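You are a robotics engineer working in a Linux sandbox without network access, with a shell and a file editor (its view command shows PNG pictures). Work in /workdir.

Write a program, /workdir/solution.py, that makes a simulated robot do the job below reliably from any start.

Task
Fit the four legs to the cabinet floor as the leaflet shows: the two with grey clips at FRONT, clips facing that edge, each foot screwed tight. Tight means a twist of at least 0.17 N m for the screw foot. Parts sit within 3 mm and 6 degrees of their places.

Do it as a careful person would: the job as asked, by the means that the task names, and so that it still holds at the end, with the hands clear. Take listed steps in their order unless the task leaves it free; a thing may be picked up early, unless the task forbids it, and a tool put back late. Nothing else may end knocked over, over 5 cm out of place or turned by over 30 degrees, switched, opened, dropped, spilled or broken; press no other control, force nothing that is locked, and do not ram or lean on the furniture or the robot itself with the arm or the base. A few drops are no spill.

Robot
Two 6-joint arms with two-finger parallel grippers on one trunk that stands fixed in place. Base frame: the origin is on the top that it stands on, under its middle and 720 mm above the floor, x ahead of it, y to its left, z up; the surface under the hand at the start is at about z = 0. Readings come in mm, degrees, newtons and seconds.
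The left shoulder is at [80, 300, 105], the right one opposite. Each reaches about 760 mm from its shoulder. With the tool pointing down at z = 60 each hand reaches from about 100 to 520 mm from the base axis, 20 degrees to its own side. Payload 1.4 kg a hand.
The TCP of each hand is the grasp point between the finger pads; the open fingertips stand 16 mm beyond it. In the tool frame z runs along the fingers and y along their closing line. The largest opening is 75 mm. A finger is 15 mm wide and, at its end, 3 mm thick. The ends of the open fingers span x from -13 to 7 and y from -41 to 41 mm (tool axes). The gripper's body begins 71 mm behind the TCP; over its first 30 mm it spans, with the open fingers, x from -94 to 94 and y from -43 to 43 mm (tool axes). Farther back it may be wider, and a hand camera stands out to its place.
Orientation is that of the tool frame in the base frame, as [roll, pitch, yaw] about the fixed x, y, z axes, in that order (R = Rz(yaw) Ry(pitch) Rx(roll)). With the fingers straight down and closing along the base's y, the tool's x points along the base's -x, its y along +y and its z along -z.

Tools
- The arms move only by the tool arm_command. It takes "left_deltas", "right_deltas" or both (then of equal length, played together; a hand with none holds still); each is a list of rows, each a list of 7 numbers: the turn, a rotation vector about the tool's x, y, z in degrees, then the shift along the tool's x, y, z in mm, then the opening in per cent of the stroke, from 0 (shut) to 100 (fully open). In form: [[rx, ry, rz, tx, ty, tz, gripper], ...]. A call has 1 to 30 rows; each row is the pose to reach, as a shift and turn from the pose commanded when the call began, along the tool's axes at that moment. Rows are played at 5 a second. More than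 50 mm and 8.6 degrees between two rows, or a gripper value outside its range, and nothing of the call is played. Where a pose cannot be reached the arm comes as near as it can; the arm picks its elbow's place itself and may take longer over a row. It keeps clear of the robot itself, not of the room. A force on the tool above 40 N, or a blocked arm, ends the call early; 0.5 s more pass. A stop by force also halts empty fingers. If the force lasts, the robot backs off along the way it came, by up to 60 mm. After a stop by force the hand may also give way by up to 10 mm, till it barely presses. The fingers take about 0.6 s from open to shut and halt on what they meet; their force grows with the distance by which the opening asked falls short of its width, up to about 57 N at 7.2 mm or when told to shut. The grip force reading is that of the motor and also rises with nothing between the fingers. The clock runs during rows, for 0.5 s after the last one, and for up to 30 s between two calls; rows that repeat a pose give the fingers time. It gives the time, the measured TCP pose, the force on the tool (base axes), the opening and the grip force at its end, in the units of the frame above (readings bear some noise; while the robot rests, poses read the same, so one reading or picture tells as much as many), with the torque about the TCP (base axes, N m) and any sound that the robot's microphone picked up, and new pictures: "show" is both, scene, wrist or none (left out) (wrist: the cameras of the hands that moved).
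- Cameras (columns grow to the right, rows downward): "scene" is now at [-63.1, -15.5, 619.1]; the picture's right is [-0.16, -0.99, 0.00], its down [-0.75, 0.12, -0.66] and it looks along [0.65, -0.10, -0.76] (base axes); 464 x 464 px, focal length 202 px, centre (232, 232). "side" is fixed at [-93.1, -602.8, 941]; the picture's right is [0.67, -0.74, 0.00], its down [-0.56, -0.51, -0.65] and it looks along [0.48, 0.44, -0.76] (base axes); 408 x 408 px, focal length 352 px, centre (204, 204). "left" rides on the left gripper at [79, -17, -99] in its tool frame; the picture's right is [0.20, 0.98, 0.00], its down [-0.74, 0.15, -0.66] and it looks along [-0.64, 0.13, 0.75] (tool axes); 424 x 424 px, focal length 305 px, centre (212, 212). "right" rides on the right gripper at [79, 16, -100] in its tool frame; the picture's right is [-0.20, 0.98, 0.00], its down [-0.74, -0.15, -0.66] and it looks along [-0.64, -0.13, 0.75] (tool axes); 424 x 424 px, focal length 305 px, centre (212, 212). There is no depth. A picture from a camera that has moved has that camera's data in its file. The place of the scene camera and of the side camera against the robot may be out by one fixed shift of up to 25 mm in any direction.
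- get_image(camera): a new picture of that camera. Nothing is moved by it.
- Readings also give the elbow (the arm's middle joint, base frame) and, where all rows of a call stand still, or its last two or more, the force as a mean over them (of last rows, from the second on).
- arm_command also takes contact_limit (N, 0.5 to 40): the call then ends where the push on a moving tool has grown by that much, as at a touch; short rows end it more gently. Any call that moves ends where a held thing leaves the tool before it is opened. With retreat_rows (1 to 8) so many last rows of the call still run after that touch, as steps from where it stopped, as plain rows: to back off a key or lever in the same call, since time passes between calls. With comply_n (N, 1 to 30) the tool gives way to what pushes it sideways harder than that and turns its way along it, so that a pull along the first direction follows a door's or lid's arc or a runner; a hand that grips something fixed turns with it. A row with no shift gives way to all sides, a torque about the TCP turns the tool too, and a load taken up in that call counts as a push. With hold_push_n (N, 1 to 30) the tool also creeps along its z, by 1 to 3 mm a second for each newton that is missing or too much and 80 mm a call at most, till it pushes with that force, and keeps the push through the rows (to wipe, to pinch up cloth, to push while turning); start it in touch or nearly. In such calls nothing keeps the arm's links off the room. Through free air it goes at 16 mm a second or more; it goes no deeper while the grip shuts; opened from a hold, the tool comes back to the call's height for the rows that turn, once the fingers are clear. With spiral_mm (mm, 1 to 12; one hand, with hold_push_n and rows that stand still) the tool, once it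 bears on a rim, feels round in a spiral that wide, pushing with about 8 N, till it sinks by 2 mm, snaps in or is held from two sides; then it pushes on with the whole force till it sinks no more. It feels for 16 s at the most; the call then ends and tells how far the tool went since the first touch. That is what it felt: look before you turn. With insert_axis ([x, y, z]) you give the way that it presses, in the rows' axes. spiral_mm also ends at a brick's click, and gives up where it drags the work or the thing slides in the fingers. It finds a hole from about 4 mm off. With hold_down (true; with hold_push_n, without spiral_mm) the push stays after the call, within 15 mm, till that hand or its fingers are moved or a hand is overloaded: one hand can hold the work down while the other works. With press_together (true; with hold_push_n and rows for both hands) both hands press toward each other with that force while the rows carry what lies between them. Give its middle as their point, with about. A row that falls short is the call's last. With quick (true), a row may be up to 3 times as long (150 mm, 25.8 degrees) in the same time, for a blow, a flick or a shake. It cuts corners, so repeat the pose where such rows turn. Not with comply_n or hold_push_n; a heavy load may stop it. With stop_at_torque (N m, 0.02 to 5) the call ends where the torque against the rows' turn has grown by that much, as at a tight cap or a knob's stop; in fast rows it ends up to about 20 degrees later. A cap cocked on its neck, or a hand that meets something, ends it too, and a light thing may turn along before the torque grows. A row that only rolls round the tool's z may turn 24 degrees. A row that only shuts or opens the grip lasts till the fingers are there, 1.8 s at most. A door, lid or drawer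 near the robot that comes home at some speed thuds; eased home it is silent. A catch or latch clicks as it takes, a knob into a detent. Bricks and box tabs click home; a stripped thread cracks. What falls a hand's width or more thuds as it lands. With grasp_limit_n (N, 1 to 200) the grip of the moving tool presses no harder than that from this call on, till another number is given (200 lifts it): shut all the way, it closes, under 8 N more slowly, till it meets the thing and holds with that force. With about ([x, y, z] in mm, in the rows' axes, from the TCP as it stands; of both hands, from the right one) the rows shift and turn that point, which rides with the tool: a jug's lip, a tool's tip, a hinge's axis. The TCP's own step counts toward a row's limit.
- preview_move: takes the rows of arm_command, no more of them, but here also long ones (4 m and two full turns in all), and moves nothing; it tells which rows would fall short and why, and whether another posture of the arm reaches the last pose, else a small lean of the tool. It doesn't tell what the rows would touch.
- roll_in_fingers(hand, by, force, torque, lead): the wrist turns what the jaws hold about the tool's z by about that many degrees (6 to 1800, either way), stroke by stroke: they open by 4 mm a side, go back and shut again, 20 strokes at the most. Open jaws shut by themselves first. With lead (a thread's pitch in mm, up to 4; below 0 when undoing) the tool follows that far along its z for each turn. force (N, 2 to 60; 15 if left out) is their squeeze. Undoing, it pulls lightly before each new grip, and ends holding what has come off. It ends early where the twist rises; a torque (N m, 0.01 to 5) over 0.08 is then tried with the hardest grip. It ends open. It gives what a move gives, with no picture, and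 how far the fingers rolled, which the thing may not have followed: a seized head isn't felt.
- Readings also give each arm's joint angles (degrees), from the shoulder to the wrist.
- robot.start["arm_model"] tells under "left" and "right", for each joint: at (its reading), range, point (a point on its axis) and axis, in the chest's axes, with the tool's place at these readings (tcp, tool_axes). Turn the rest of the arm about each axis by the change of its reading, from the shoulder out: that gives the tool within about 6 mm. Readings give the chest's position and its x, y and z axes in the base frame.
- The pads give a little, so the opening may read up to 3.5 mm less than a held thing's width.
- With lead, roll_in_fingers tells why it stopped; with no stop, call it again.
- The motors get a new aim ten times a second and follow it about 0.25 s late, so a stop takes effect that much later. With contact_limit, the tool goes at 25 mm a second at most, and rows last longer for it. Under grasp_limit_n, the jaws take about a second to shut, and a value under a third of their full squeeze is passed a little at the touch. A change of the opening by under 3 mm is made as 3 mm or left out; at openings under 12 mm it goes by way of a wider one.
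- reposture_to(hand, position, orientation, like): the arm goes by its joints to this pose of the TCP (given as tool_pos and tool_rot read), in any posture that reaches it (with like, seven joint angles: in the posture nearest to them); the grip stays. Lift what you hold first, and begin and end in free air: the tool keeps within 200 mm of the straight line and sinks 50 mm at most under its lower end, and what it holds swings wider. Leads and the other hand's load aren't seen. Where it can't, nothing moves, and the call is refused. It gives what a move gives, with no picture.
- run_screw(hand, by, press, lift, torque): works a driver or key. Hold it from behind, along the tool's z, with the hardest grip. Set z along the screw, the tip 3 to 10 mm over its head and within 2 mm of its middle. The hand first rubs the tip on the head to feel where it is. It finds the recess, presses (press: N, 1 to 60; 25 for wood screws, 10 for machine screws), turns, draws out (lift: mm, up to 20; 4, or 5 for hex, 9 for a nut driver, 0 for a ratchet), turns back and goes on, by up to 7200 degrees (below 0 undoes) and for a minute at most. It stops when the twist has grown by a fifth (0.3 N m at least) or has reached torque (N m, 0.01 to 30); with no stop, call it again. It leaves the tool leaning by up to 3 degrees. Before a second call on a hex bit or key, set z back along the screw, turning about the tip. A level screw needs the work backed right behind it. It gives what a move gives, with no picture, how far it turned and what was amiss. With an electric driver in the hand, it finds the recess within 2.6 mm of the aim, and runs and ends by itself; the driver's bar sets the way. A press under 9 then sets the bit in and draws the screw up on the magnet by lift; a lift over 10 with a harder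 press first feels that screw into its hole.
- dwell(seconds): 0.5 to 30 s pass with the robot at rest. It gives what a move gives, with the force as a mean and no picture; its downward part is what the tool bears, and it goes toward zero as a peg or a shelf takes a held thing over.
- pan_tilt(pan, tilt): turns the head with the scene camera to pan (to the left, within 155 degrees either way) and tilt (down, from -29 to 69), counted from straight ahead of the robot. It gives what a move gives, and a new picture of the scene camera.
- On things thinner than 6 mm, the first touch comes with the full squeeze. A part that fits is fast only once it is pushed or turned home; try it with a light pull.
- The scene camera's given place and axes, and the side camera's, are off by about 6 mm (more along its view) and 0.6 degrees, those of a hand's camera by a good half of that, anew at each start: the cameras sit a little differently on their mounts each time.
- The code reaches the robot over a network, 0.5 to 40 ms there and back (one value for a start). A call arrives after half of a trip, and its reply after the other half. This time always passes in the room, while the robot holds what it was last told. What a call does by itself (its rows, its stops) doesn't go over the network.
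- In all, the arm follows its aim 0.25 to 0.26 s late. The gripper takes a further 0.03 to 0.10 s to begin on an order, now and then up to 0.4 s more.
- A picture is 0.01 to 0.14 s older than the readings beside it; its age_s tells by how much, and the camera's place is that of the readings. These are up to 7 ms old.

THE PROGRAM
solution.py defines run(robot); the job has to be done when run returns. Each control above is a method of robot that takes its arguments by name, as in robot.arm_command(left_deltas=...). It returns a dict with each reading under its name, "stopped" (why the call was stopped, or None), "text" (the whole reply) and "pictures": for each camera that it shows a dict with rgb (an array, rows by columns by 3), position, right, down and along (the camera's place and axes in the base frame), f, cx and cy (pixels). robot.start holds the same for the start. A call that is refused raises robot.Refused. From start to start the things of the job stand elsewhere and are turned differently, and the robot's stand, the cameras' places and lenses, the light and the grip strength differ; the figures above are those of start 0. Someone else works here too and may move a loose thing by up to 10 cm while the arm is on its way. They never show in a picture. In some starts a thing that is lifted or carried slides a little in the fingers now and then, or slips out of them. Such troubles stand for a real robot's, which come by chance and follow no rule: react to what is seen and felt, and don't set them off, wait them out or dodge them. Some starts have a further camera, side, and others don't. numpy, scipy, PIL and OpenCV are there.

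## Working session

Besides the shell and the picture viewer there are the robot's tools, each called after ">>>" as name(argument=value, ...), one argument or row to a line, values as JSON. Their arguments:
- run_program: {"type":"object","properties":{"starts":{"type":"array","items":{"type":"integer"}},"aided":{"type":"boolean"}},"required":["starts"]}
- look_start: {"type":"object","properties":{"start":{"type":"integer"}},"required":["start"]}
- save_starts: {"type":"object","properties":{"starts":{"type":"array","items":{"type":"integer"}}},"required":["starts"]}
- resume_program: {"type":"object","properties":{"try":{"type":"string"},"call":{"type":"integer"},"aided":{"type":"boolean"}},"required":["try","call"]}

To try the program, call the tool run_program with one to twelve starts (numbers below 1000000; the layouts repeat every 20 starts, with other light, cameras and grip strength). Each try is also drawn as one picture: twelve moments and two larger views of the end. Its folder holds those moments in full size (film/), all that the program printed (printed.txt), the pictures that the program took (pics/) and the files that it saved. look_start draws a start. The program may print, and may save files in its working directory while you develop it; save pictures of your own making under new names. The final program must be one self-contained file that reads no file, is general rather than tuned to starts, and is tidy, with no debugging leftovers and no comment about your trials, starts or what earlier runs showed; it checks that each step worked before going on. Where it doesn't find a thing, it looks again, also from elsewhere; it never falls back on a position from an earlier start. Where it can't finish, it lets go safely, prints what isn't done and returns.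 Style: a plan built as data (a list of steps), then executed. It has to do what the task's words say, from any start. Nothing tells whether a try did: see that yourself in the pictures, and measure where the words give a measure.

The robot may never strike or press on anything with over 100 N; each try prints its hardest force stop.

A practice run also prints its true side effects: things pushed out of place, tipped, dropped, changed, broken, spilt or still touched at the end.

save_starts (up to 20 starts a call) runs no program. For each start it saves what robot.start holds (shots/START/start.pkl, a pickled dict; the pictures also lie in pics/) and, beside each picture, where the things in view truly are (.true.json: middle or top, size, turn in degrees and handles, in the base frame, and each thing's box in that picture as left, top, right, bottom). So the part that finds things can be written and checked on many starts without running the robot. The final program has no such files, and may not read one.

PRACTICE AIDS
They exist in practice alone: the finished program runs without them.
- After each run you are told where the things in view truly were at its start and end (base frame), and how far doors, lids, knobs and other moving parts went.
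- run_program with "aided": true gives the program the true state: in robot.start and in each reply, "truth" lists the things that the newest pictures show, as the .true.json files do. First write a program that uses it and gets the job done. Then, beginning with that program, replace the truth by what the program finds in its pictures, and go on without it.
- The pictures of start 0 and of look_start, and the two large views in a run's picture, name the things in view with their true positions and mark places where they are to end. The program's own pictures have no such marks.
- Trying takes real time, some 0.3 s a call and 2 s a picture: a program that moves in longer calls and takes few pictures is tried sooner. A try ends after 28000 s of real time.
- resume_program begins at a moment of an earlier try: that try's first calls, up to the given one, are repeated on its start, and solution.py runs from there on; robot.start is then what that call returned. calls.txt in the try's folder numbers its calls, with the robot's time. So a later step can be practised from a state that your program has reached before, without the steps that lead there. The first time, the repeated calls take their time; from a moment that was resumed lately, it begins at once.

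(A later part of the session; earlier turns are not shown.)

View /workdir/pics/side.png

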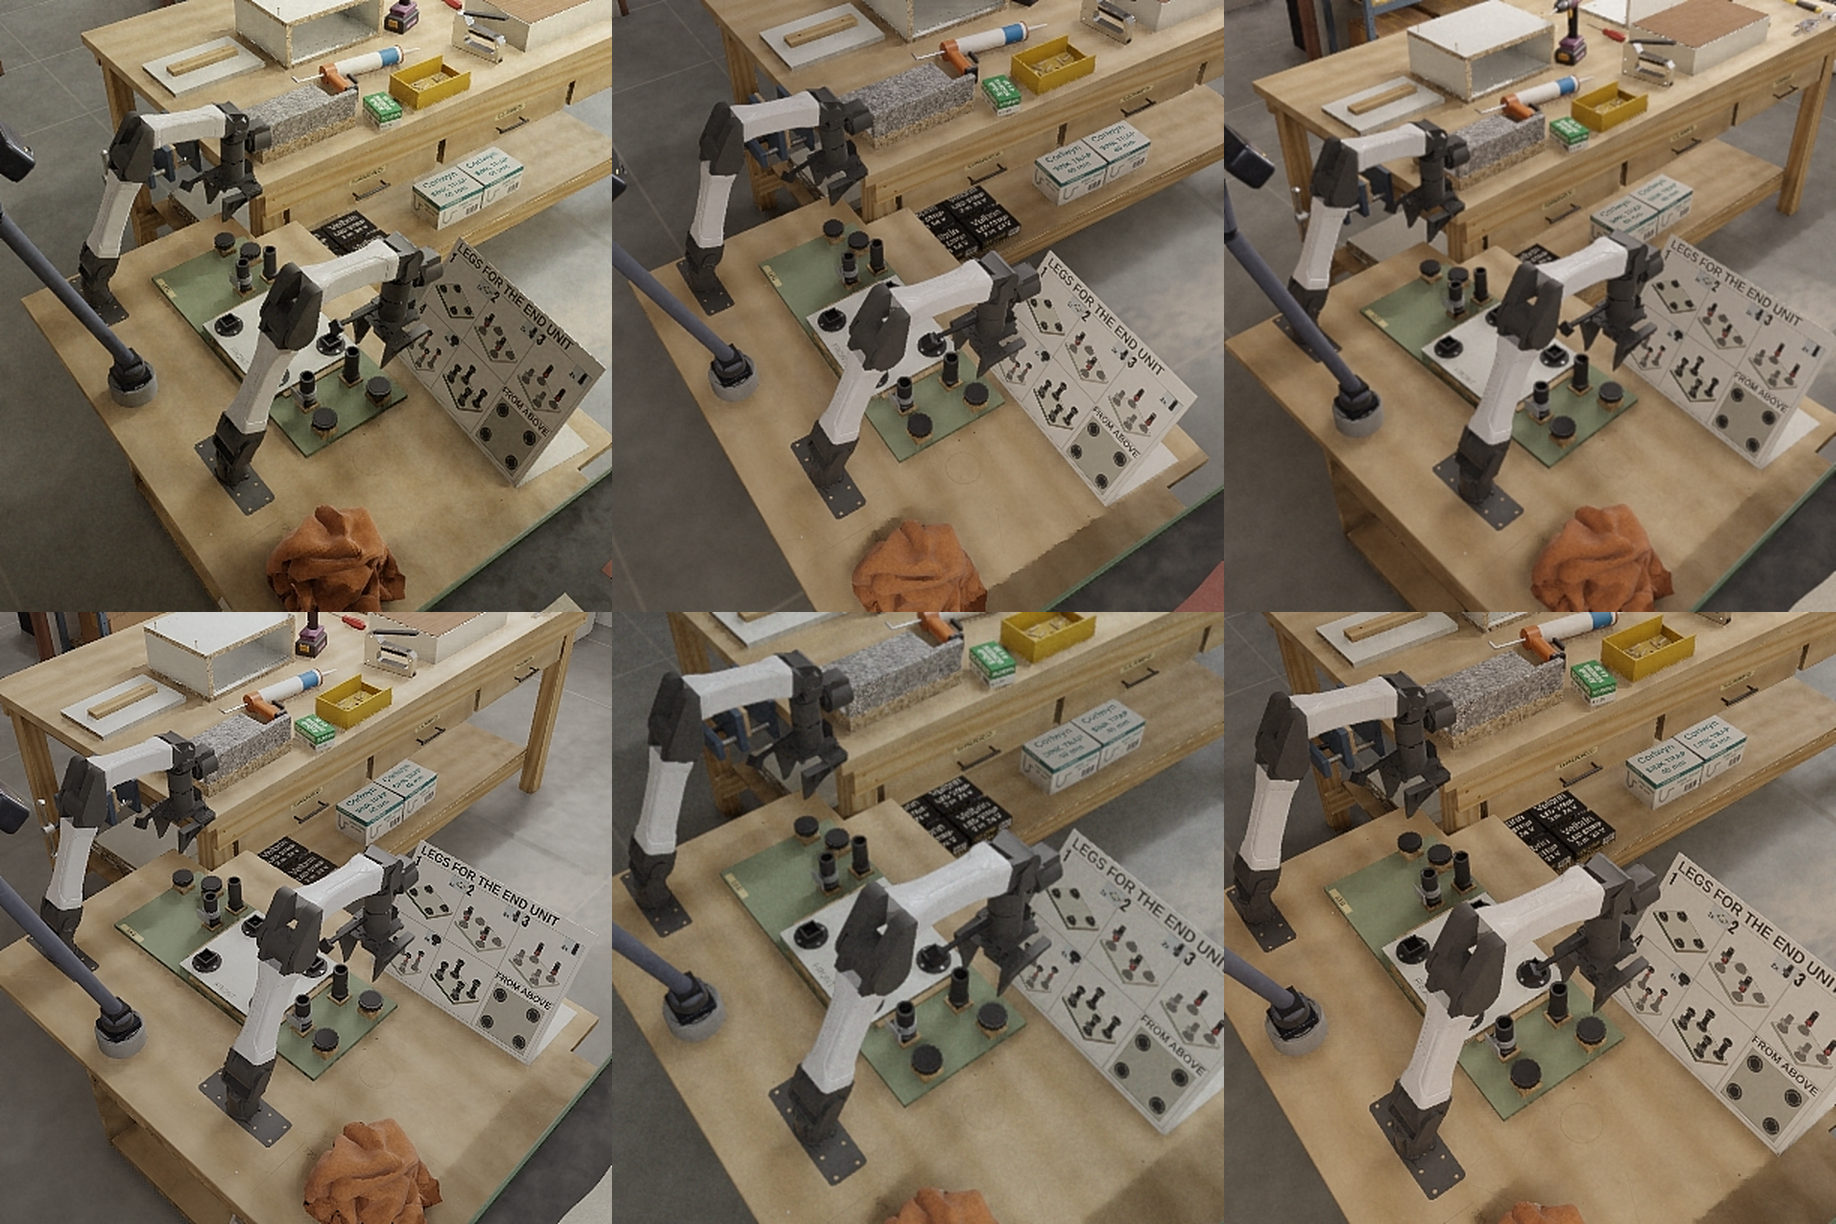

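```bash
mkdir -p /workdir/dev; cd /workdir; cat > dev/kin.py <<'E'
import numpy as np
from scipy.spatial.transform import Rotation as Rot
from scipy.optimize import least_squares
def pose(R,p):
    T=np.eye(4);T[:3,:3]=R;T[:3,3]=p;return T
def rpy(r): return Rot.from_euler('xyz',r,degrees=True).as_matrix()
def rv(v): return Rot.from_rotvec(np.asarray(v,float),degrees=True).as_matrix()
def tool_R(yaw,lean,heading=None):
    """fingers down, leaning by lean toward heading; yaw = direction the camera looks"""
    if heading is None: heading=yaw
    R=rv([0,0,yaw])@np.diag([-1.,1,-1])
    h=np.radians(heading)
    return rv(np.array([np.sin(h),-np.cos(h),0])*lean)@R
class Chain:
    def __init__(s,start,hand):
        m=start['arm_model'][hand]; keep=[0,1,3,4,5,6]; s.keep=keep
        C=np.array(start['chest axes']).T; c=np.array(start['chest position'])
        s.at=np.array(m['at'])[keep]; s.rng=np.array(m['range'])[keep]
        s.pt=np.array(m['point'])[keep]@C.T+c; s.ax=np.array(m['axis'])[keep]@C.T
        s.ax/=np.linalg.norm(s.ax,axis=1)[:,None]
        s.T0=pose(Rot.from_matrix(C@np.array(m['tool_axes']).T).as_matrix(),C@m['tcp']+c)
    def fk(s,q):
        T=np.eye(4)
        for a,p,d in zip(s.ax,s.pt,q-s.at):
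            R=rv(a*d); T=T@pose(R,p-R@p)
        return T@s.T0
    def ik(s,T,q0=None,margin=0):
        def res(q):
            F=s.fk(q); return np.r_[F[:3,3]-T[:3,3],3*Rot.from_matrix(F[:3,:3]@T[:3,:3].T).as_rotvec(degrees=True)]
        lo,hi=s.rng[:,0]+margin,s.rng[:,1]-margin
        q0=np.clip(s.at if q0 is None else q0,lo+.01,hi-.01)
        r=least_squares(res,q0,bounds=(lo,hi))
        return r.x,np.linalg.norm(r.fun)
E
cat > dev/reach.py <<'E'
import pickle,sys; sys.path.insert(0,'dev')
from kin import *
st=pickle.load(open('shots/0/start.pkl','rb'))
for hand in('left','right'):
    c=Chain(st,hand); c.rng[3]=[-130,130]; c.rng[5]=[-200,200]
    for p in [(245,15),(245,-165),(405,15),(405,-165)]:
        b=np.degrees(np.arctan2(p[1]-c.pt[0][1],p[0]-60))
        for z in (110,150,180):
            o=[]
            for roll in (-110,-60,0,60,110):
                q,e=c.ik(pose(tool_R(b+roll,0),[*p,z])); o.append(f'{q[3]:.0f}' if e<1 else 'X')
            print(hand,p,z,o)
E
python3 dev/reach.py
cat > dev/base.py <<'E'
from PIL import Image
import json
def measured(r,hand): return pose(rpy(r[hand+'_tool_rot']),r[hand+'_tool_pos'])
class Bot:
    def __init__(s,robot):
        s.robot=robot; s.r=robot.start; s.grip={'left':100,'right':100}
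        s.chain={h:Chain(robot.start,h) for h in s.grip} if 'arm_model' in robot.start else None
    def T(s,h): return measured(s.r,h)
    def go(s,h,T,show='none',hold=0,step=40,**kw):
        D=np.linalg.inv(s.T(h))@T
        w=Rot.from_matrix(D[:3,:3]).as_rotvec(degrees=True); t=D[:3,3]
        n=int(max(1,np.ceil(np.linalg.norm(w)/8),np.ceil(np.linalg.norm(t)/step)))
        rows=[[*(w*k/n),*(t*k/n),s.grip[h]] for k in list(range(1,n+1))+[n]*hold]
        s.r=s.robot.arm_command(**{h+'_deltas':[[float(x) for x in r] for r in rows]},show=show,**kw)
        E=np.linalg.inv(T)@s.T(h)
        print(h,'go',np.round(T[:3,3]),'err',np.round(s.T(h)[:3,3]-T[:3,3],1),np.round(Rot.from_matrix(E[:3,:3]).as_rotvec(degrees=True),1),'F',s.r[h+'_ft_force'],s.r[h+'_moment'],'q',s.r[h+'_joint angles'],s.r['stopped'])
        return s.r
E
cat > dev/ex1.py <<'E'
def run(robot):
    b=Bot(robot)
    b.go('right',pose(tool_R(0,20),[330,-330,220]))
    b.go('right',pose(tool_R(0,30),[330,-450,200]),show='wrist')
    b.go('right',pose(tool_R(0,30),[400,-350,230]),show='wrist')
    b.go('right',pose(tool_R(0,30),[400,-460,230]),show='wrist')
    b.go('right',pose(tool_R(0,30),[400,-560,230]),show='wrist')
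    b.go('right',pose(tool_R(0,30),[400,-560,120]),show='wrist')
    b.go('right',pose(tool_R(0,30),[400,-450,120]),show='wrist')
    b.go('right',pose(tool_R(0,20),[330,-400,200]))
    b.go('right',pose(tool_R(0,0),[280,-270,150]),show='wrist')
    print(b.r['text'])
    b.go('right',pose(tool_R(0,0),[280,-160,150]),show='wrist')
    b.go('right',pose(tool_R(0,0),[250,-165,90]),show='wrist')
    b.go('right',pose(tool_R(0,0),[250,-165,65]),show='wrist')
    b.go('right',pose(tool_R(0,0),[250,-165,150]),show='none')
    b.go('right',pose(tool_R(0,0),[300,-75,140]),show='wrist')
    b.go('right',pose(tool_R(0,0),[300,-300,150]),show='none')
    b.go('left',pose(tool_R(0,0),[300,200,150]),show='wrist')
    b.go('left',pose(tool_R(0,0),[300,108,130]),show='wrist')
    b.go('left',pose(tool_R(0,20),[270,108,70]),show='wrist')
    b.go('left',pose(tool_R(0,45),[270,108,50]),show='wrist')
    b.go('left',pose(tool_R(0,45),[340,230,50]),show='wrist')
    b.go('left',pose(tool_R(0,45),[300,230,150]),show='wrist')
E
cat dev/kin.py dev/base.py dev/ex1.py > solution.py
```

```text
left (245, 15) 110 ['73', '76', '78', '76', '73']
left (245, 15) 150 ['82', '85', '87', '85', '83']
left (245, 15) 180 ['90', '93', '95', '93', '90']
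left (245, -165) 110 ['X', 'X', 'X', 'X', 'X']
left (245, -165) 150 ['X', 'X', 'X', 'X', 'X']
left (245, -165) 180 ['X', 'X', 'X', 'X', 'X']
left (405, 15) 110 ['85', '99', 'X', '99', '85']
left (405, 15) 150 ['98', 'X', 'X', 'X', '98']
left (405, 15) 180 ['X', 'X', 'X', 'X', 'X']
left (405, -165) 110 ['X', 'X', 'X', 'X', 'X']
left (405, -165) 150 ['X', 'X', 'X', 'X', 'X']
left (405, -165) 180 ['X', 'X', 'X', 'X', 'X']
right (245, 15) 110 ['75', '78', '81', '78', '75']
right (245, 15) 150 ['84', '88', '91', '88', '84']
right (245, 15) 180 ['92', '96', '101', '96', '92']
right (245, -165) 110 ['73', '72', '72', '72', '73']
right (245, -165) 150 ['82', '81', '81', '81', '82']
right (245, -165) 180 ['89', '88', '88', '88', '89']
right (405, 15) 110 ['90', 'X', 'X', 'X', '90']
right (405, 15) 150 ['X', 'X', 'X', 'X', 'X']
right (405, 15) 180 ['X', 'X', 'X', 'X', 'X']
right (405, -165) 110 ['75', '79', '82', '79', '75']
right (405, -165) 150 ['85', '89', '92', '89', '85']
right (405, -165) 180 ['92', '97', '103', '97', '92']
```

>>> run_program(
  starts=[0],
  aided=true,
)

```text
start 0: the program ran to its end; ended at 26 s after 21 calls; force stops 0; side effects: none; picture: runs/002_start0/film.png
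truly, at the start (base frame, mm): plinth clip leg middle [345.0, 108.0, 57.0], turned -90.0 degrees; plinth clip leg middle [265.0, -257.0, 57.0], turned -90.0 degrees; plain leg middle [425.0, 108.0, 57.0], turned -90.0 degrees; plain leg middle [385.0, -257.0, 57.0], turned -90.0 degrees; screw foot middle [420.0, 186.0, 33.0], turned -90.0 degrees; screw foot middle [400.0, -330.0, 33.0], turned -90.0 degrees; screw foot middle [389.0, 255.0, 33.0], turned -90.0 degrees; screw foot middle [260.0, -330.0, 33.0], turned -90.0 degrees; leg leaflet middle [589.0, -454.0, 133.0], turned -87.0 degrees; cabinet floor panel middle [325.0, -75.0, 32.0], turned -90.0 degrees; leg kit board middle [325.0, -40.0, 13.0], turned -90.0 degrees; vice jaw middle [414.0, 640.0, 93.0], slid to -2.0 (shut -2.0, open 55.0); worktop end piece middle [720.0, 450.0, 194.0], turned 0.0 degrees; vice handle middle [293.0, 640.0, 57.0], turned to 0.0 degrees (shut 0.0, open 4900.0); orange t-shirt middle [77.0, -597.0, 44.0], its own corners (two of the hem, then the upper outer ends) [[-17.0, -605.0, 3.0], [87.0, -579.0, 2.0], [-4.0, -726.0, 12.0], [8.0, -538.0, 1.0]], the middle of its top edge [187.0, -629.0, 5.0], 12% lying open
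truly, at the end (base frame, mm): plinth clip leg middle [345.0, 108.0, 57.0], turned -90.0 degrees; plinth clip leg middle [265.0, -257.0, 57.0], turned -90.0 degrees; plain leg middle [425.0, 108.0, 57.0], turned -90.0 degrees; plain leg middle [385.0, -257.0, 57.0], turned -90.0 degrees; screw foot middle [420.0, 186.0, 33.0], turned -90.0 degrees; screw foot middle [400.0, -330.0, 33.0], turned -90.0 degrees; screw foot middle [389.0, 255.0, 33.0], turned -90.0 degrees; screw foot middle [260.0, -330.0, 33.0], turned -90.0 degrees; cabinet floor panel middle [325.0, -75.0, 32.0], turned -90.0 degrees; leg kit board middle [325.0, -40.0, 13.0], turned -90.0 degrees; leg leaflet middle [589.0, -454.0, 133.0], turned -87.0 degrees; orange t-shirt middle [77.0, -597.0, 44.0], its own corners (two of the hem, then the upper outer ends) [[-17.0, -605.0, 3.0], [87.0, -579.0, 2.0], [-4.0, -726.0, 12.0], [8.0, -538.0, 1.0]], the middle of its top edge [187.0, -629.0, 5.0], 12% lying open; vice jaw middle [414.0, 640.0, 93.0], slid to -2.0 (shut -2.0, open 55.0)
truly, parts that move: vice jaw slides from -2 (shut) to 55 (open) mm: -2 at the start, -2 to -2 on the way, -2 at the end; vice handle turns from 0 (shut) to 4900 (open) degrees: 0 at the start, 0 to 0 on the way, 0 at the end
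8]
left_ft_force: [0.6, 1.2, 0.2]
left_moment: [0.02, -0.02, 0.03]
left_width: 74.9
left_gripper_force: 0.1
left_joint angles: [0.2, 25.0, 0.0, 71.8, 83.2, 89.8, 0.4]
left_elbow: [192.0, 300.0, 344.0]
right_tool_pos: [279.4, -269.1, 150.1]
right_tool_rot: [-179.9, 0.1, -179.8]
right_ft_force: [-0.8, 0.3, -1.1]
right_moment: [0.01, -0.05, 0.02]
right_width: 74.9
right_gripper_force: 0.0
right_joint angles: [6.8, -1.4, 0.0, 100.3, 81.0, 90.1, 6.6]
right_elbow: [72.9, -298.2, 368.9]
right joints allow a turn about the tool's z of: [120.0, -130.0]
chest position: [-0.1, 0.0, 104.9]
chest axes: [[1.0, 0.0, 0.0], [0.0, 1.0, 0.0], [0.0, 0.0, 1.0]]
head pan, tilt: [-9.0, 49.0]
right go [ 280. -160.  150.] err [-0.8  0.6 -0.8] [-0.1  0.3  0. ] F [-0.4, -0.5, -0.2] [0.06, 0.0, 0.02] q [28.0, 6.1, 0.0, 92.7, 81.4, 89.8, 28.0] None
right go [ 250. -165.   90.] err [ 1.  -0.4  1. ] [-0.1  0.4  0. ] F [1.6, 1.2, 1.5] [-0.01, 0.03, 0.02] q [29.7, 0.6, 0.0, 111.8, 67.9, 89.7, 29.7] None
right go [ 250. -165.   65.] err [0.2 0.3 0.1] [-0.1 -0.5  0.4] F [0.0, 0.1, 0.4] [0.06, 0.01, -0.01] q [30.0, 0.8, 0.0, 117.4, 61.3, 90.1, 30.5] None
right go [ 250. -165.  150.] err [ 0.7 -0.8 -1.2] [0.4 0.2 0.2] F [-0.4, -0.6, -1.2] [0.0, 0.01, 0.0] q [29.9, 0.1, 0.0, 99.1, 81.1, 90.2, 30.1] None
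right go [300. -75. 140.] err [-1.4  1.3 -0.2] [-0.2 -0.4 -0.2] F [-1.7, -0.8, 0.0] [0.0, 0.02, 0.02] q [38.7, 19.9, 0.0, 77.7, 82.0, 90.1, 38.5] None
right go [ 300. -300.  150.] err [ 0.9 -2.1  1.4] [ 0.5 -0.1  0.2] F [2.0, -0.7, 0.4] [-0.01, 0.02, -0.02] q [-0.2, 2.9, 0.0, 95.7, 81.3, 90.5, 0.0] None
left go [300. 200. 150.] err [0.1 0.5 0.1] [0.3 0.  0. ] F [0.7, -0.2, 0.7] [0.01, 0.01, 0.0] q [19.2, 6.4, 0.0, 92.1, 81.4, 89.8, 19.2] None
left go [300. 108. 130.] err [-0.7  0.3  0.5] [-0.1 -0.   0.2] F [-0.6, 0.7, -0.6] [-0.03, 0.0, -0.03] q [34.1, 15.5, 0.0, 85.7, 78.9, 90.1, 33.9] None
left go [270. 108.  70.] err [ 0.2 -0.3  0. ] [ 0.  -0.1  0.1] F [1.8, -0.8, 0.3] [-0.02, -0.02, -0.06] q [44.7, -2.4, 0.0, 119.0, 48.9, 103.9, 42.8] None
left go [270. 108.  50.] err [ 0.1 -0.8 -0.5] [-0.4  0.4 -0.1] F [0.3, -0.1, 1.2] [-0.01, 0.0, -0.01] q [57.3, -12.3, 0.0, 139.1, 25.5, 126.5, 48.2] None
left go [340. 230.  50.] err [-0.5  1.5  0. ] [-0.3 -0.3 -0.2] F [1.1, -0.4, 0.1] [-0.01, 0.0, 0.0] q [19.8, -22.1, 0.0, 148.6, 9.9, 104.3, 14.5] None
left go [300. 230. 150.] err [ 1.2 -0.6 -1.2] [0.3 0.1 0.4] F [0.3, -0.5, -0.5] [-0.04, -0.04, -0.02] q [24.3, -34.7, 0.0, 131.6, 40.7, 106.6, 17.4] None
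```

```bash
cd /workdir; ls runs/002_start0 runs/002_start0/pics | head -70 | tr '\n' ' '; head -9 runs/002_start0/printed.txt | cut -c1-200; cat > dev/mont.py <<'E'
import sys,glob
from PIL import Image,ImageDraw
def mont(files,out,cols=4,size=424,rot=False,crop=None):
    ims=[]
    for f in files:
        im=Image.open(f).convert('RGB')
        if crop: im=im.crop(crop)
        if rot: im=im.rotate(180)
        im=im.resize((size,int(size*im.height/im.width)),Image.LANCZOS)
        ImageDraw.Draw(im).text((3,3),f.split('/')[-1],fill=(255,0,255)); ims.append(im)
    h=max(i.height for i in ims)
    W=Image.new('RGB',(size*min(cols,len(ims)),h*((len(ims)+cols-1)//cols)))
    for i,im in enumerate(ims): W.paste(im,(i%cols*size,i//cols*h))
    W.save(out)
if __name__=='__main__':
    mont(sys.argv[5:],sys.argv[1],int(sys.argv[2]),int(sys.argv[3]),int(sys.argv[4]))
E
python3 dev/mont.py pics/m.png 3 600 1 $(ls runs/002_start0/pics/*right.png | sed -n 2,7p)
```

```text
runs/002_start0: calls.txt film film.png pics printed.txt solution.py  runs/002_start0/pics: 000_left.json 000_left.png 000_right.json 000_right.png 000_scene.json 000_scene.png 000_side.json 000_side.png 002_right.json 002_right.png 003_right.json 003_right.png 004_right.json 004_right.png 006_right.json 006_right.png 007_right.json 007_right.png 008_right.json 008_right.png 010_right.json 010_right.png 012_right.json 012_right.png 013_right.json 013_right.png 014_right.json 014_right.png 016_right.json 016_right.png 019_left.json 019_left.png 020_left.json 020_left.png 021_left.json 021_left.png 023_left.json 023_left.png 024_left.json 024_left.png 025_left.json 025_left.png right go [ 330. -330.  220.] err [ 0.3 -0.1 -0.7] [ 0.3 -0.1  0. ] F [-0.1, 0.3, 0.2] [-0.04, -0.05, 0.0] q [-6.5, -5.2, 0.0, 87.5,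 77.7, 88.1, -6.1] None
right go [ 330. -450.  200.] err [-1.3  0.5 -0.6] [-0.3  0.2  0.2] F [1.0, -0.8, 0.0] [-0.02, -0.01, -0.03] q [-33.9, -5.5, 0.0, 94.4, 65.8, 73.6, -30.1] None
right go [ 400. -350.  230.] err [0.1 0.1 0.9] [-0.1 -0.1 -0.3] F [0.3, 0.0, 0.4] [0.03, -0.02, 0.01] q [-9.6, 1.7, 0.0, 80.7, 68.0, 85.1, -8.6] None
right go [ 400. -460.  230.] err [-0.6 -1.4 -0.1] [ 0.3 -0.1  0.2] F [-1.6, 1.1, -1.3] [0.01, -0.02, -0.01] q [-28.7, 10.7, 0.0, 70.5, 71.8, 76.3, -25.1] None
right go [ 400. -560.  230.] err [ 0.5  0.9 -0.5] [0.2 0.1 0.2] F [-1.9, 1.1, -1.3] [-0.01, 0.01, 0.02] q [-41.2, 28.1, 0.0, 45.9, 82.5, 71.0, -37.0] None
right go [ 400. -560.  120.] err [ 0.2  0.2 -0.1] [-0.4  0.1  0.1] F [0.8, -0.7, 0.3] [0.01, -0.01, -0.01] q [-41.5, 20.6, 0.0, 82.7, 53.6, 70.4, -37.5] None
right go [ 400. -450.  120.] err [-0.2  0.7 -0.4] [-0.4  0.1 -0.5] F [1.7, -0.7, 0.5] [0.01, 0.0, 0.0] q [-26.9, 5.6, 0.0, 101.9, 45.6, 76.6, -24.3] None
right go [ 330. -400.  200.] err [ 1.6 -0.6  0. ] [ 0.  -0.3  0.3] F [-0.8, 0.6, -1.2] [0.01, -0.02, 0.02] q [-21.5, -2.5, 0.0, 89.6, 73.9, 82.7, -20.0] None
right go [ 280. -270.  150.] err [-0.6  0.9  0.1] [ 0.1 -0.1 -0.2] F [-0.8, 0.3, -1.1] [0.01, -0.05, 0.02] q [6.8, -1.4, 0.0, 100.3, 81.0, 90.1, 6.6] None
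```

View /workdir/pics/m.png

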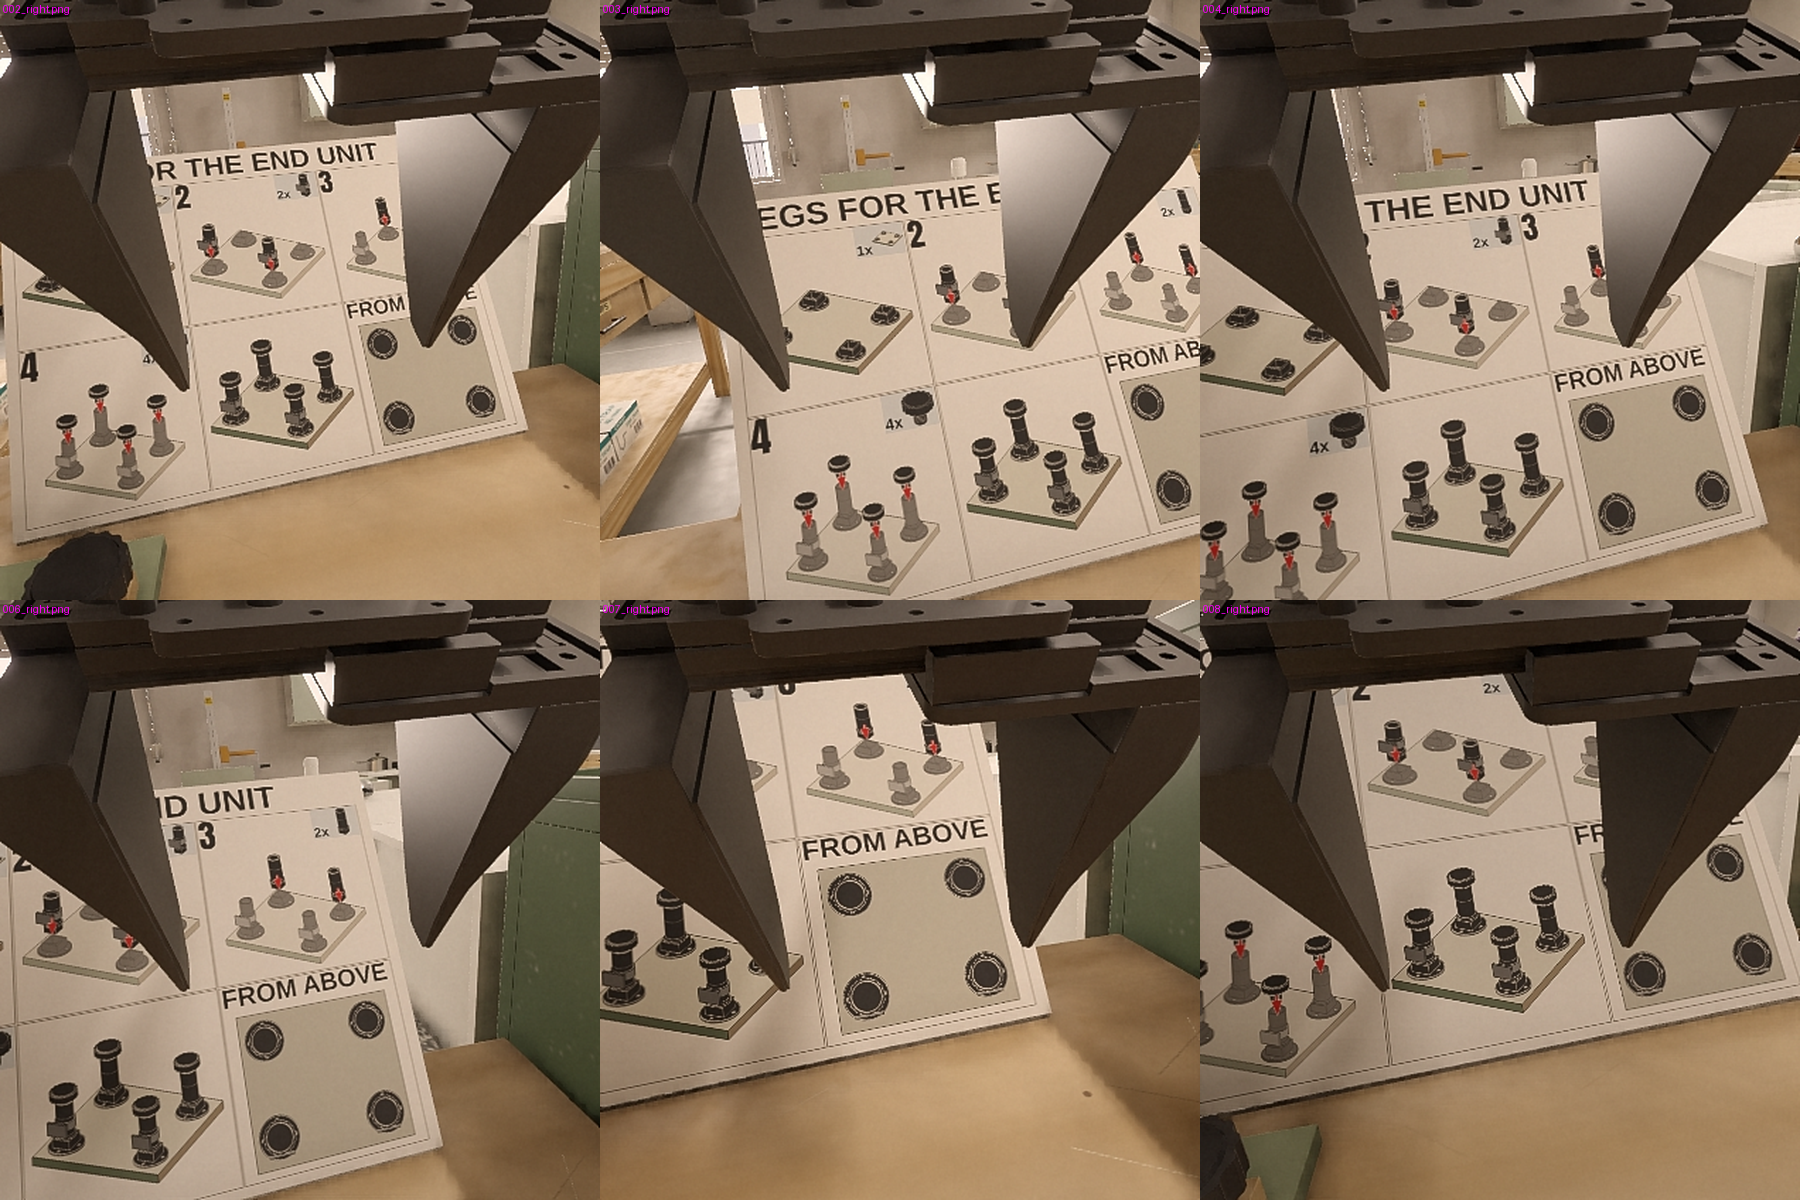

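```bash
cd /workdir; P=runs/002_start0/pics; python3 dev/mont.py pics/m.png 3 600 1 $P/010_right.png $P/012_right.png $P/013_right.png $P/014_right.png $P/016_right.png $P/019_left.png $P/020_left.png $P/021_left.png $P/023_left.png; cat runs/002_start0/calls.txt | cut -c1-150 | head -8
```

```text
1 1.1 s arm_command
2 2.6 s arm_command
3 3.9 s arm_command
4 5.0 s arm_command
5 6.2 s arm_command
6 7.3 s arm_command
7 8.4 s arm_command
8 9.7 s arm_command
```

View /workdir/pics/m.png

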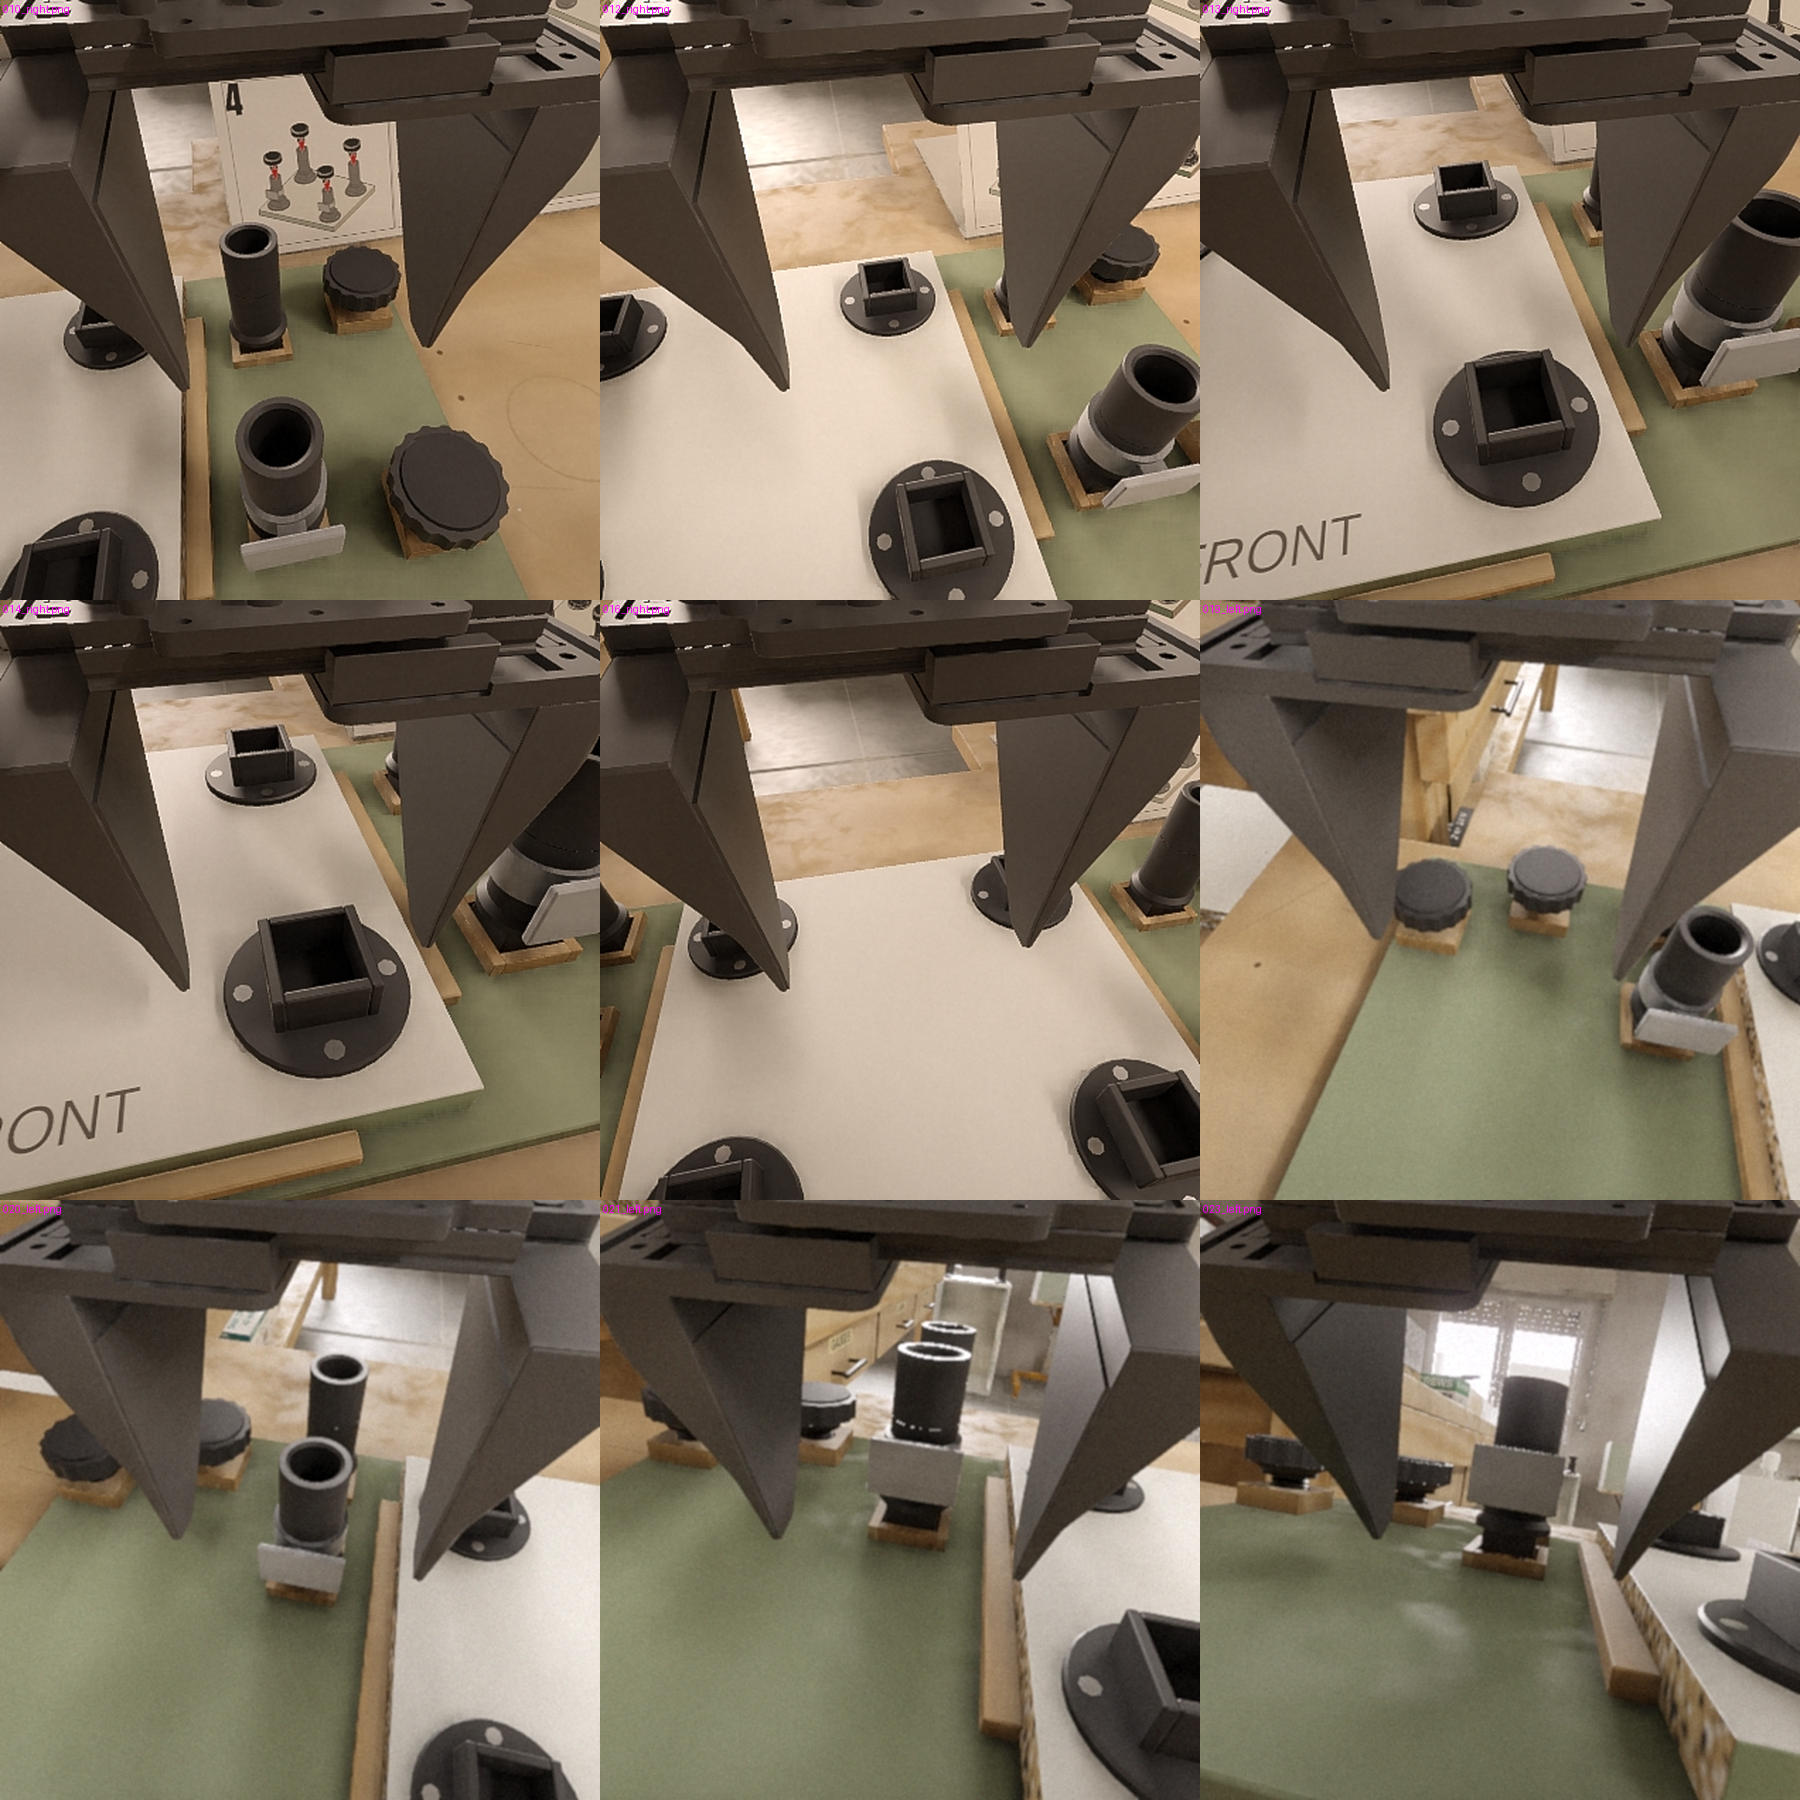

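```bash
cd /workdir; cat > dev/zoom.py <<'E'
import sys,numpy as np,cv2
def zoom(f,x0,y0,x1,y1,k,gamma=0.6,grid=True):
    im=cv2.imread(f) if isinstance(f,str) else f
    im=(255*(im/255.)**gamma).astype(np.uint8)
    c=cv2.resize(im[y0:y1,x0:x1],None,fx=k,fy=k,interpolation=cv2.INTER_CUBIC)
    if grid:
        for x in range((x0+19)//20*20,x1,20):
            cv2.line(c,(int((x-x0)*k),0),(int((x-x0)*k),8),(255,0,255)); cv2.putText(c,str(x),(int((x-x0)*k),20),0,.4,(255,0,255))
        for y in range((y0+19)//20*20,y1,20):
            cv2.line(c,(0,int((y-y0)*k)),(8,int((y-y0)*k)),(255,0,255)); cv2.putText(c,str(y),(10,int((y-y0)*k)+4),0,.4,(255,0,255))
    return c
E
python3 -c "
import sys;sys.path.insert(0,'dev')
from zoom import *
P='runs/002_start0/pics/'
a=zoom(P+'014_right.png',120,75,280,235,4); b=zoom(P+'010_right.png',120,10,280,170,4); c=zoom(P+'010_right.png',130,155,290,315,4)
cv2.imwrite('pics/m.png',np.hstack([a,b,c]))
"
```

```text
(no output)
```

View /workdir/pics/m.png

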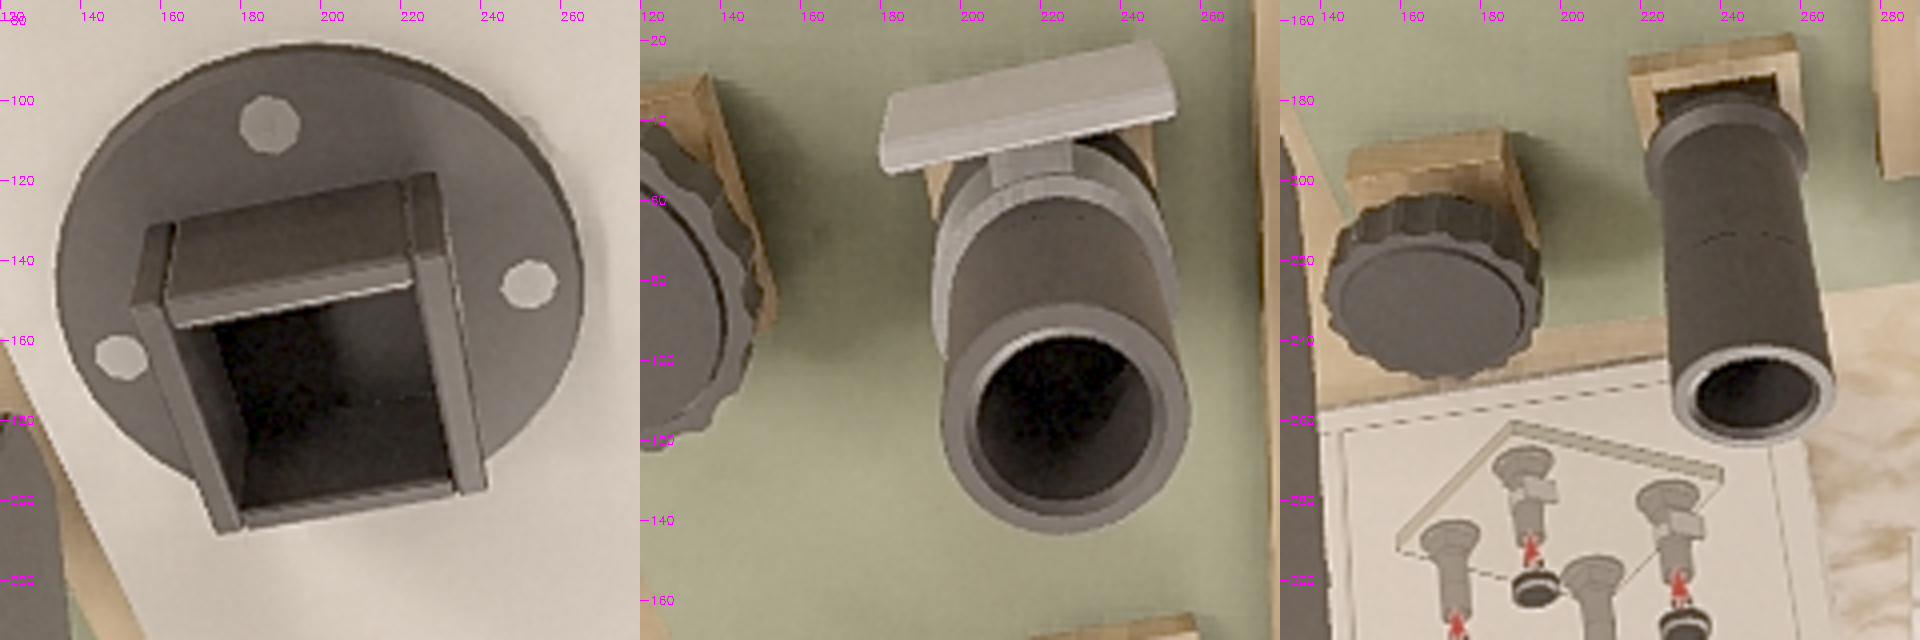

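```bash
cd /workdir; cat > dev/geo0.py <<'E'
import sys,json;sys.path.insert(0,'dev')
from kin import *
P='runs/002_start0/pics/'
obs={'012_right':((600,0),[('s',-1,-1,1,0,928,472),('s',-1,-1,0,-1,996,519),('s',-1,-1,0,1,884,541),('s',1,-1,0,-1,924,297),('s',1,-1,0,1,849,301),('s',1,-1,-1,0,894,323),('s',1,1,0,-1,652,328),('c',1,-1,0,0,932,251)]),
'013_right':((1200,0),[('s',-1,-1,0,1,1450,427),('s',-1,-1,0,-1,1580,404),('s',-1,-1,-1,0,1531,482),('s',1,-1,0,1,1424,206),('s',1,-1,0,-1,1506,196),('s',1,-1,-1,0,1472,227),('c',-1,-1,0,0,1660,518),('c',1,-1,0,0,1517,165)]),
'014_right':((0,600),[('s',-1,-1,0,1,242,992),('s',-1,-1,0,-1,387,967),('s',-1,-1,-1,0,335,1049),('s',1,-1,0,1,217,773),('s',1,-1,0,-1,304,763),('s',1,-1,-1,0,266,792),('c',-1,-1,0,0,483,1087),('c',1,-1,0,0,314,735)]),
'016_right':((600,600),[('s',-1,-1,1,0,1120,1073),('s',-1,-1,0,1,1095,1146),('s',-1,1,1,0,724,1154),('s',1,1,0,1,693,943),('s',1,1,-1,0,738,965),('s',1,1,0,-1,789,926),('s',1,-1,0,1,982,894),('c',1,1,0,0,684,905)])}
cams=[]
for k in obs:
    j=json.load(open(P+k+'.json')); cams.append(pose(Rot.from_matrix(np.array([j['right'],j['down'],j['along']]).T).as_matrix(),j['position']))
def res(x):
    sx,sy,rs,zs,f=x[:5]; o=[]
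    for i,(k,(off,L)) in enumerate(obs.items()):
        d=x[5+6*i:11+6*i]; R=rv(d[:3])@cams[i][:3,:3]; p=cams[i][:3,3]+d[3:]
        for t,a,b,c,e,u,v in L:
            X=np.array([325+a*sx+c*rs,-75+b*sy+e*rs,zs]) if t=='s' else np.array([325+a*120,-75+b*132,30])
            q=R.T@(X-p); o+=[212+f*q[0]/q[2]-(424-(u+.5-off[0])*424/600),212+f*q[1]/q[2]-(424-(v+.5-off[1])*424/600)]
    return np.array(o+[(zs-33.5)*.3,(f-304.8)*10])
r=least_squares(res,np.r_[80,90,24,33.5,304.8,np.zeros(24)])
print(r.x[:5].round(2)); print(r.x[5:].reshape(-1,6).round(1)); print(np.std(r.fun))
def back(i,u,v,z):
    d=r.x[5+6*i:11+6*i]; R=rv(d[:3])@cams[i][:3,:3]; p=cams[i][:3,3]+d[3:]
    w=R@np.array([(u-212)/304.8,(v-212)/304.8,1]); return (p+w*(z-p[2])/w[2]-[325-r.x[0],-75-r.x[1],0]).round(1)
for u,v in[(133,305),(443,252),(487,490),(217,533),(175,326),(412,285),(452,483),(243,511)]: print(back(2,120+u/4,75+v/4,51))
for u,v in[(150,226),(436,172),(55,290),(583,275),(320,52)]: print(back(2,120+u/4,75+v/4,33))
E
python3 dev/geo0.py
```

```text
[ 74.7   89.25  26.49  36.21 304.81]
[[-1.1 -2.1  0.9 -3.5 10.8  3. ]
 [ 0.2 -1.5  1.  -2.2  4.8  5. ]
 [ 0.4 -1.8  0.8 -3.3  4.1  4.5]
 [ 0.8 -3.5  0.6 -6.6  3.7 -2.7]]
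1.0591105394375966
[-15.9 -17.6  51. ]
[-15.3  17.2  51. ]
[19.2 17.4 51. ]
[ 19.1 -18.   51. ]
[-12.3 -13.9  51. ]
[-12.   13.2  51. ]
[17.1 13.3 51. ]
[ 16.1 -13.7  51. ]
[-15.8 -17.7  33. ]
[-15.6  17.5  33. ]
[ -9.8 -32.3  33. ]
[ 1.9 33.6 33. ]
[-32.2   7.2  33. ]
```

```bash
cd /workdir; cat > dev/base.py <<'E'
import json,pickle
LOG=open('log.txt','w')
def log(*a): print(*a,file=LOG,flush=True)
def measured(r,hand): return pose(rpy(r[hand+'_tool_rot']),r[hand+'_tool_pos'])
class Bot:
    def __init__(s,robot):
        s.robot=robot; s.r=robot.start; s.grip={'left':100,'right':100}
        s.chain={h:Chain(robot.start,h) for h in s.grip} if 'arm_model' in robot.start else None
        s.rec=[robot.start]
    def T(s,h): return measured(s.r,h)
    def call(s,name,**kw):
        s.r=getattr(s.robot,name)(**kw); s.rec.append(s.r); return s.r
    def save(s): pickle.dump(s.rec,open('rec.pkl','wb'))
    def go(s,h,T,show='none',hold=0,step=40,**kw):
        D=np.linalg.inv(s.T(h))@T
        w=Rot.from_matrix(D[:3,:3]).as_rotvec(degrees=True); t=D[:3,3]
        n=int(max(1,np.ceil(np.linalg.norm(w)/8),np.ceil(np.linalg.norm(t)/step)))
        rows=[[*(w*k/n),*(t*k/n),s.grip[h]] for k in list(range(1,n+1))+[n]*hold]
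        s.call('arm_command',**{h+'_deltas':[[float(x) for x in r] for r in rows]},show=show,**kw)
        E=np.linalg.inv(T)@s.T(h)
        log(h,'go',np.round(T[:3,3]),'err',np.round(s.T(h)[:3,3]-T[:3,3],1),np.round(Rot.from_matrix(E[:3,:3]).as_rotvec(degrees=True),1),'F',s.r[h+'_ft_force'],s.r[h+'_moment'],'q',s.r[h+'_joint angles'],s.r['stopped'])
        return s.r
E
cat > dev/ex2.py <<'E'
def run(robot):
    b=Bot(robot)
    c=[t for t in robot.start['truth'] if t['name']=='cabinet floor panel'][0]['centre']
    rng=np.random.default_rng(int(abs(robot.start['pictures']['scene']['position'][0])*10))
    for h,sg in(('right',-1),('left',1)):
        b.go(h,pose(tool_R(0,15),[330,sg*290,190]))
        n=0
        while n<16:
            yaw=rng.uniform(-100,60)*sg; lean=rng.choice([0,0,10,20]); z=rng.uniform(140,200)
            tgt=np.array([c[0]+rng.uniform(-60,60),c[1]+sg*rng.uniform(-20,120)])
            d=40+lean*3+rng.uniform(-30,30)
            p=tgt-d*np.array([np.cos(np.radians(yaw)),np.sin(np.radians(yaw))])
            T=pose(tool_R(yaw,lean),[*p,z])
            q,e=b.chain[h].ik(T,margin=1)
            if e>1 or p[0]<170: continue
            b.grip[h]=100 if n<14 else (45,70)[n-14]
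            b.go(h,T,show='wrist',hold=1 if n<14 else 4); n+=1
        b.grip[h]=100
        b.go(h,pose(tool_R(0,15),[300,sg*330,190]),show='both' if h=='left' else 'none')
    b.save()
E
cat dev/kin.py dev/base.py dev/ex2.py > solution.py
```

```text
(no output)
```

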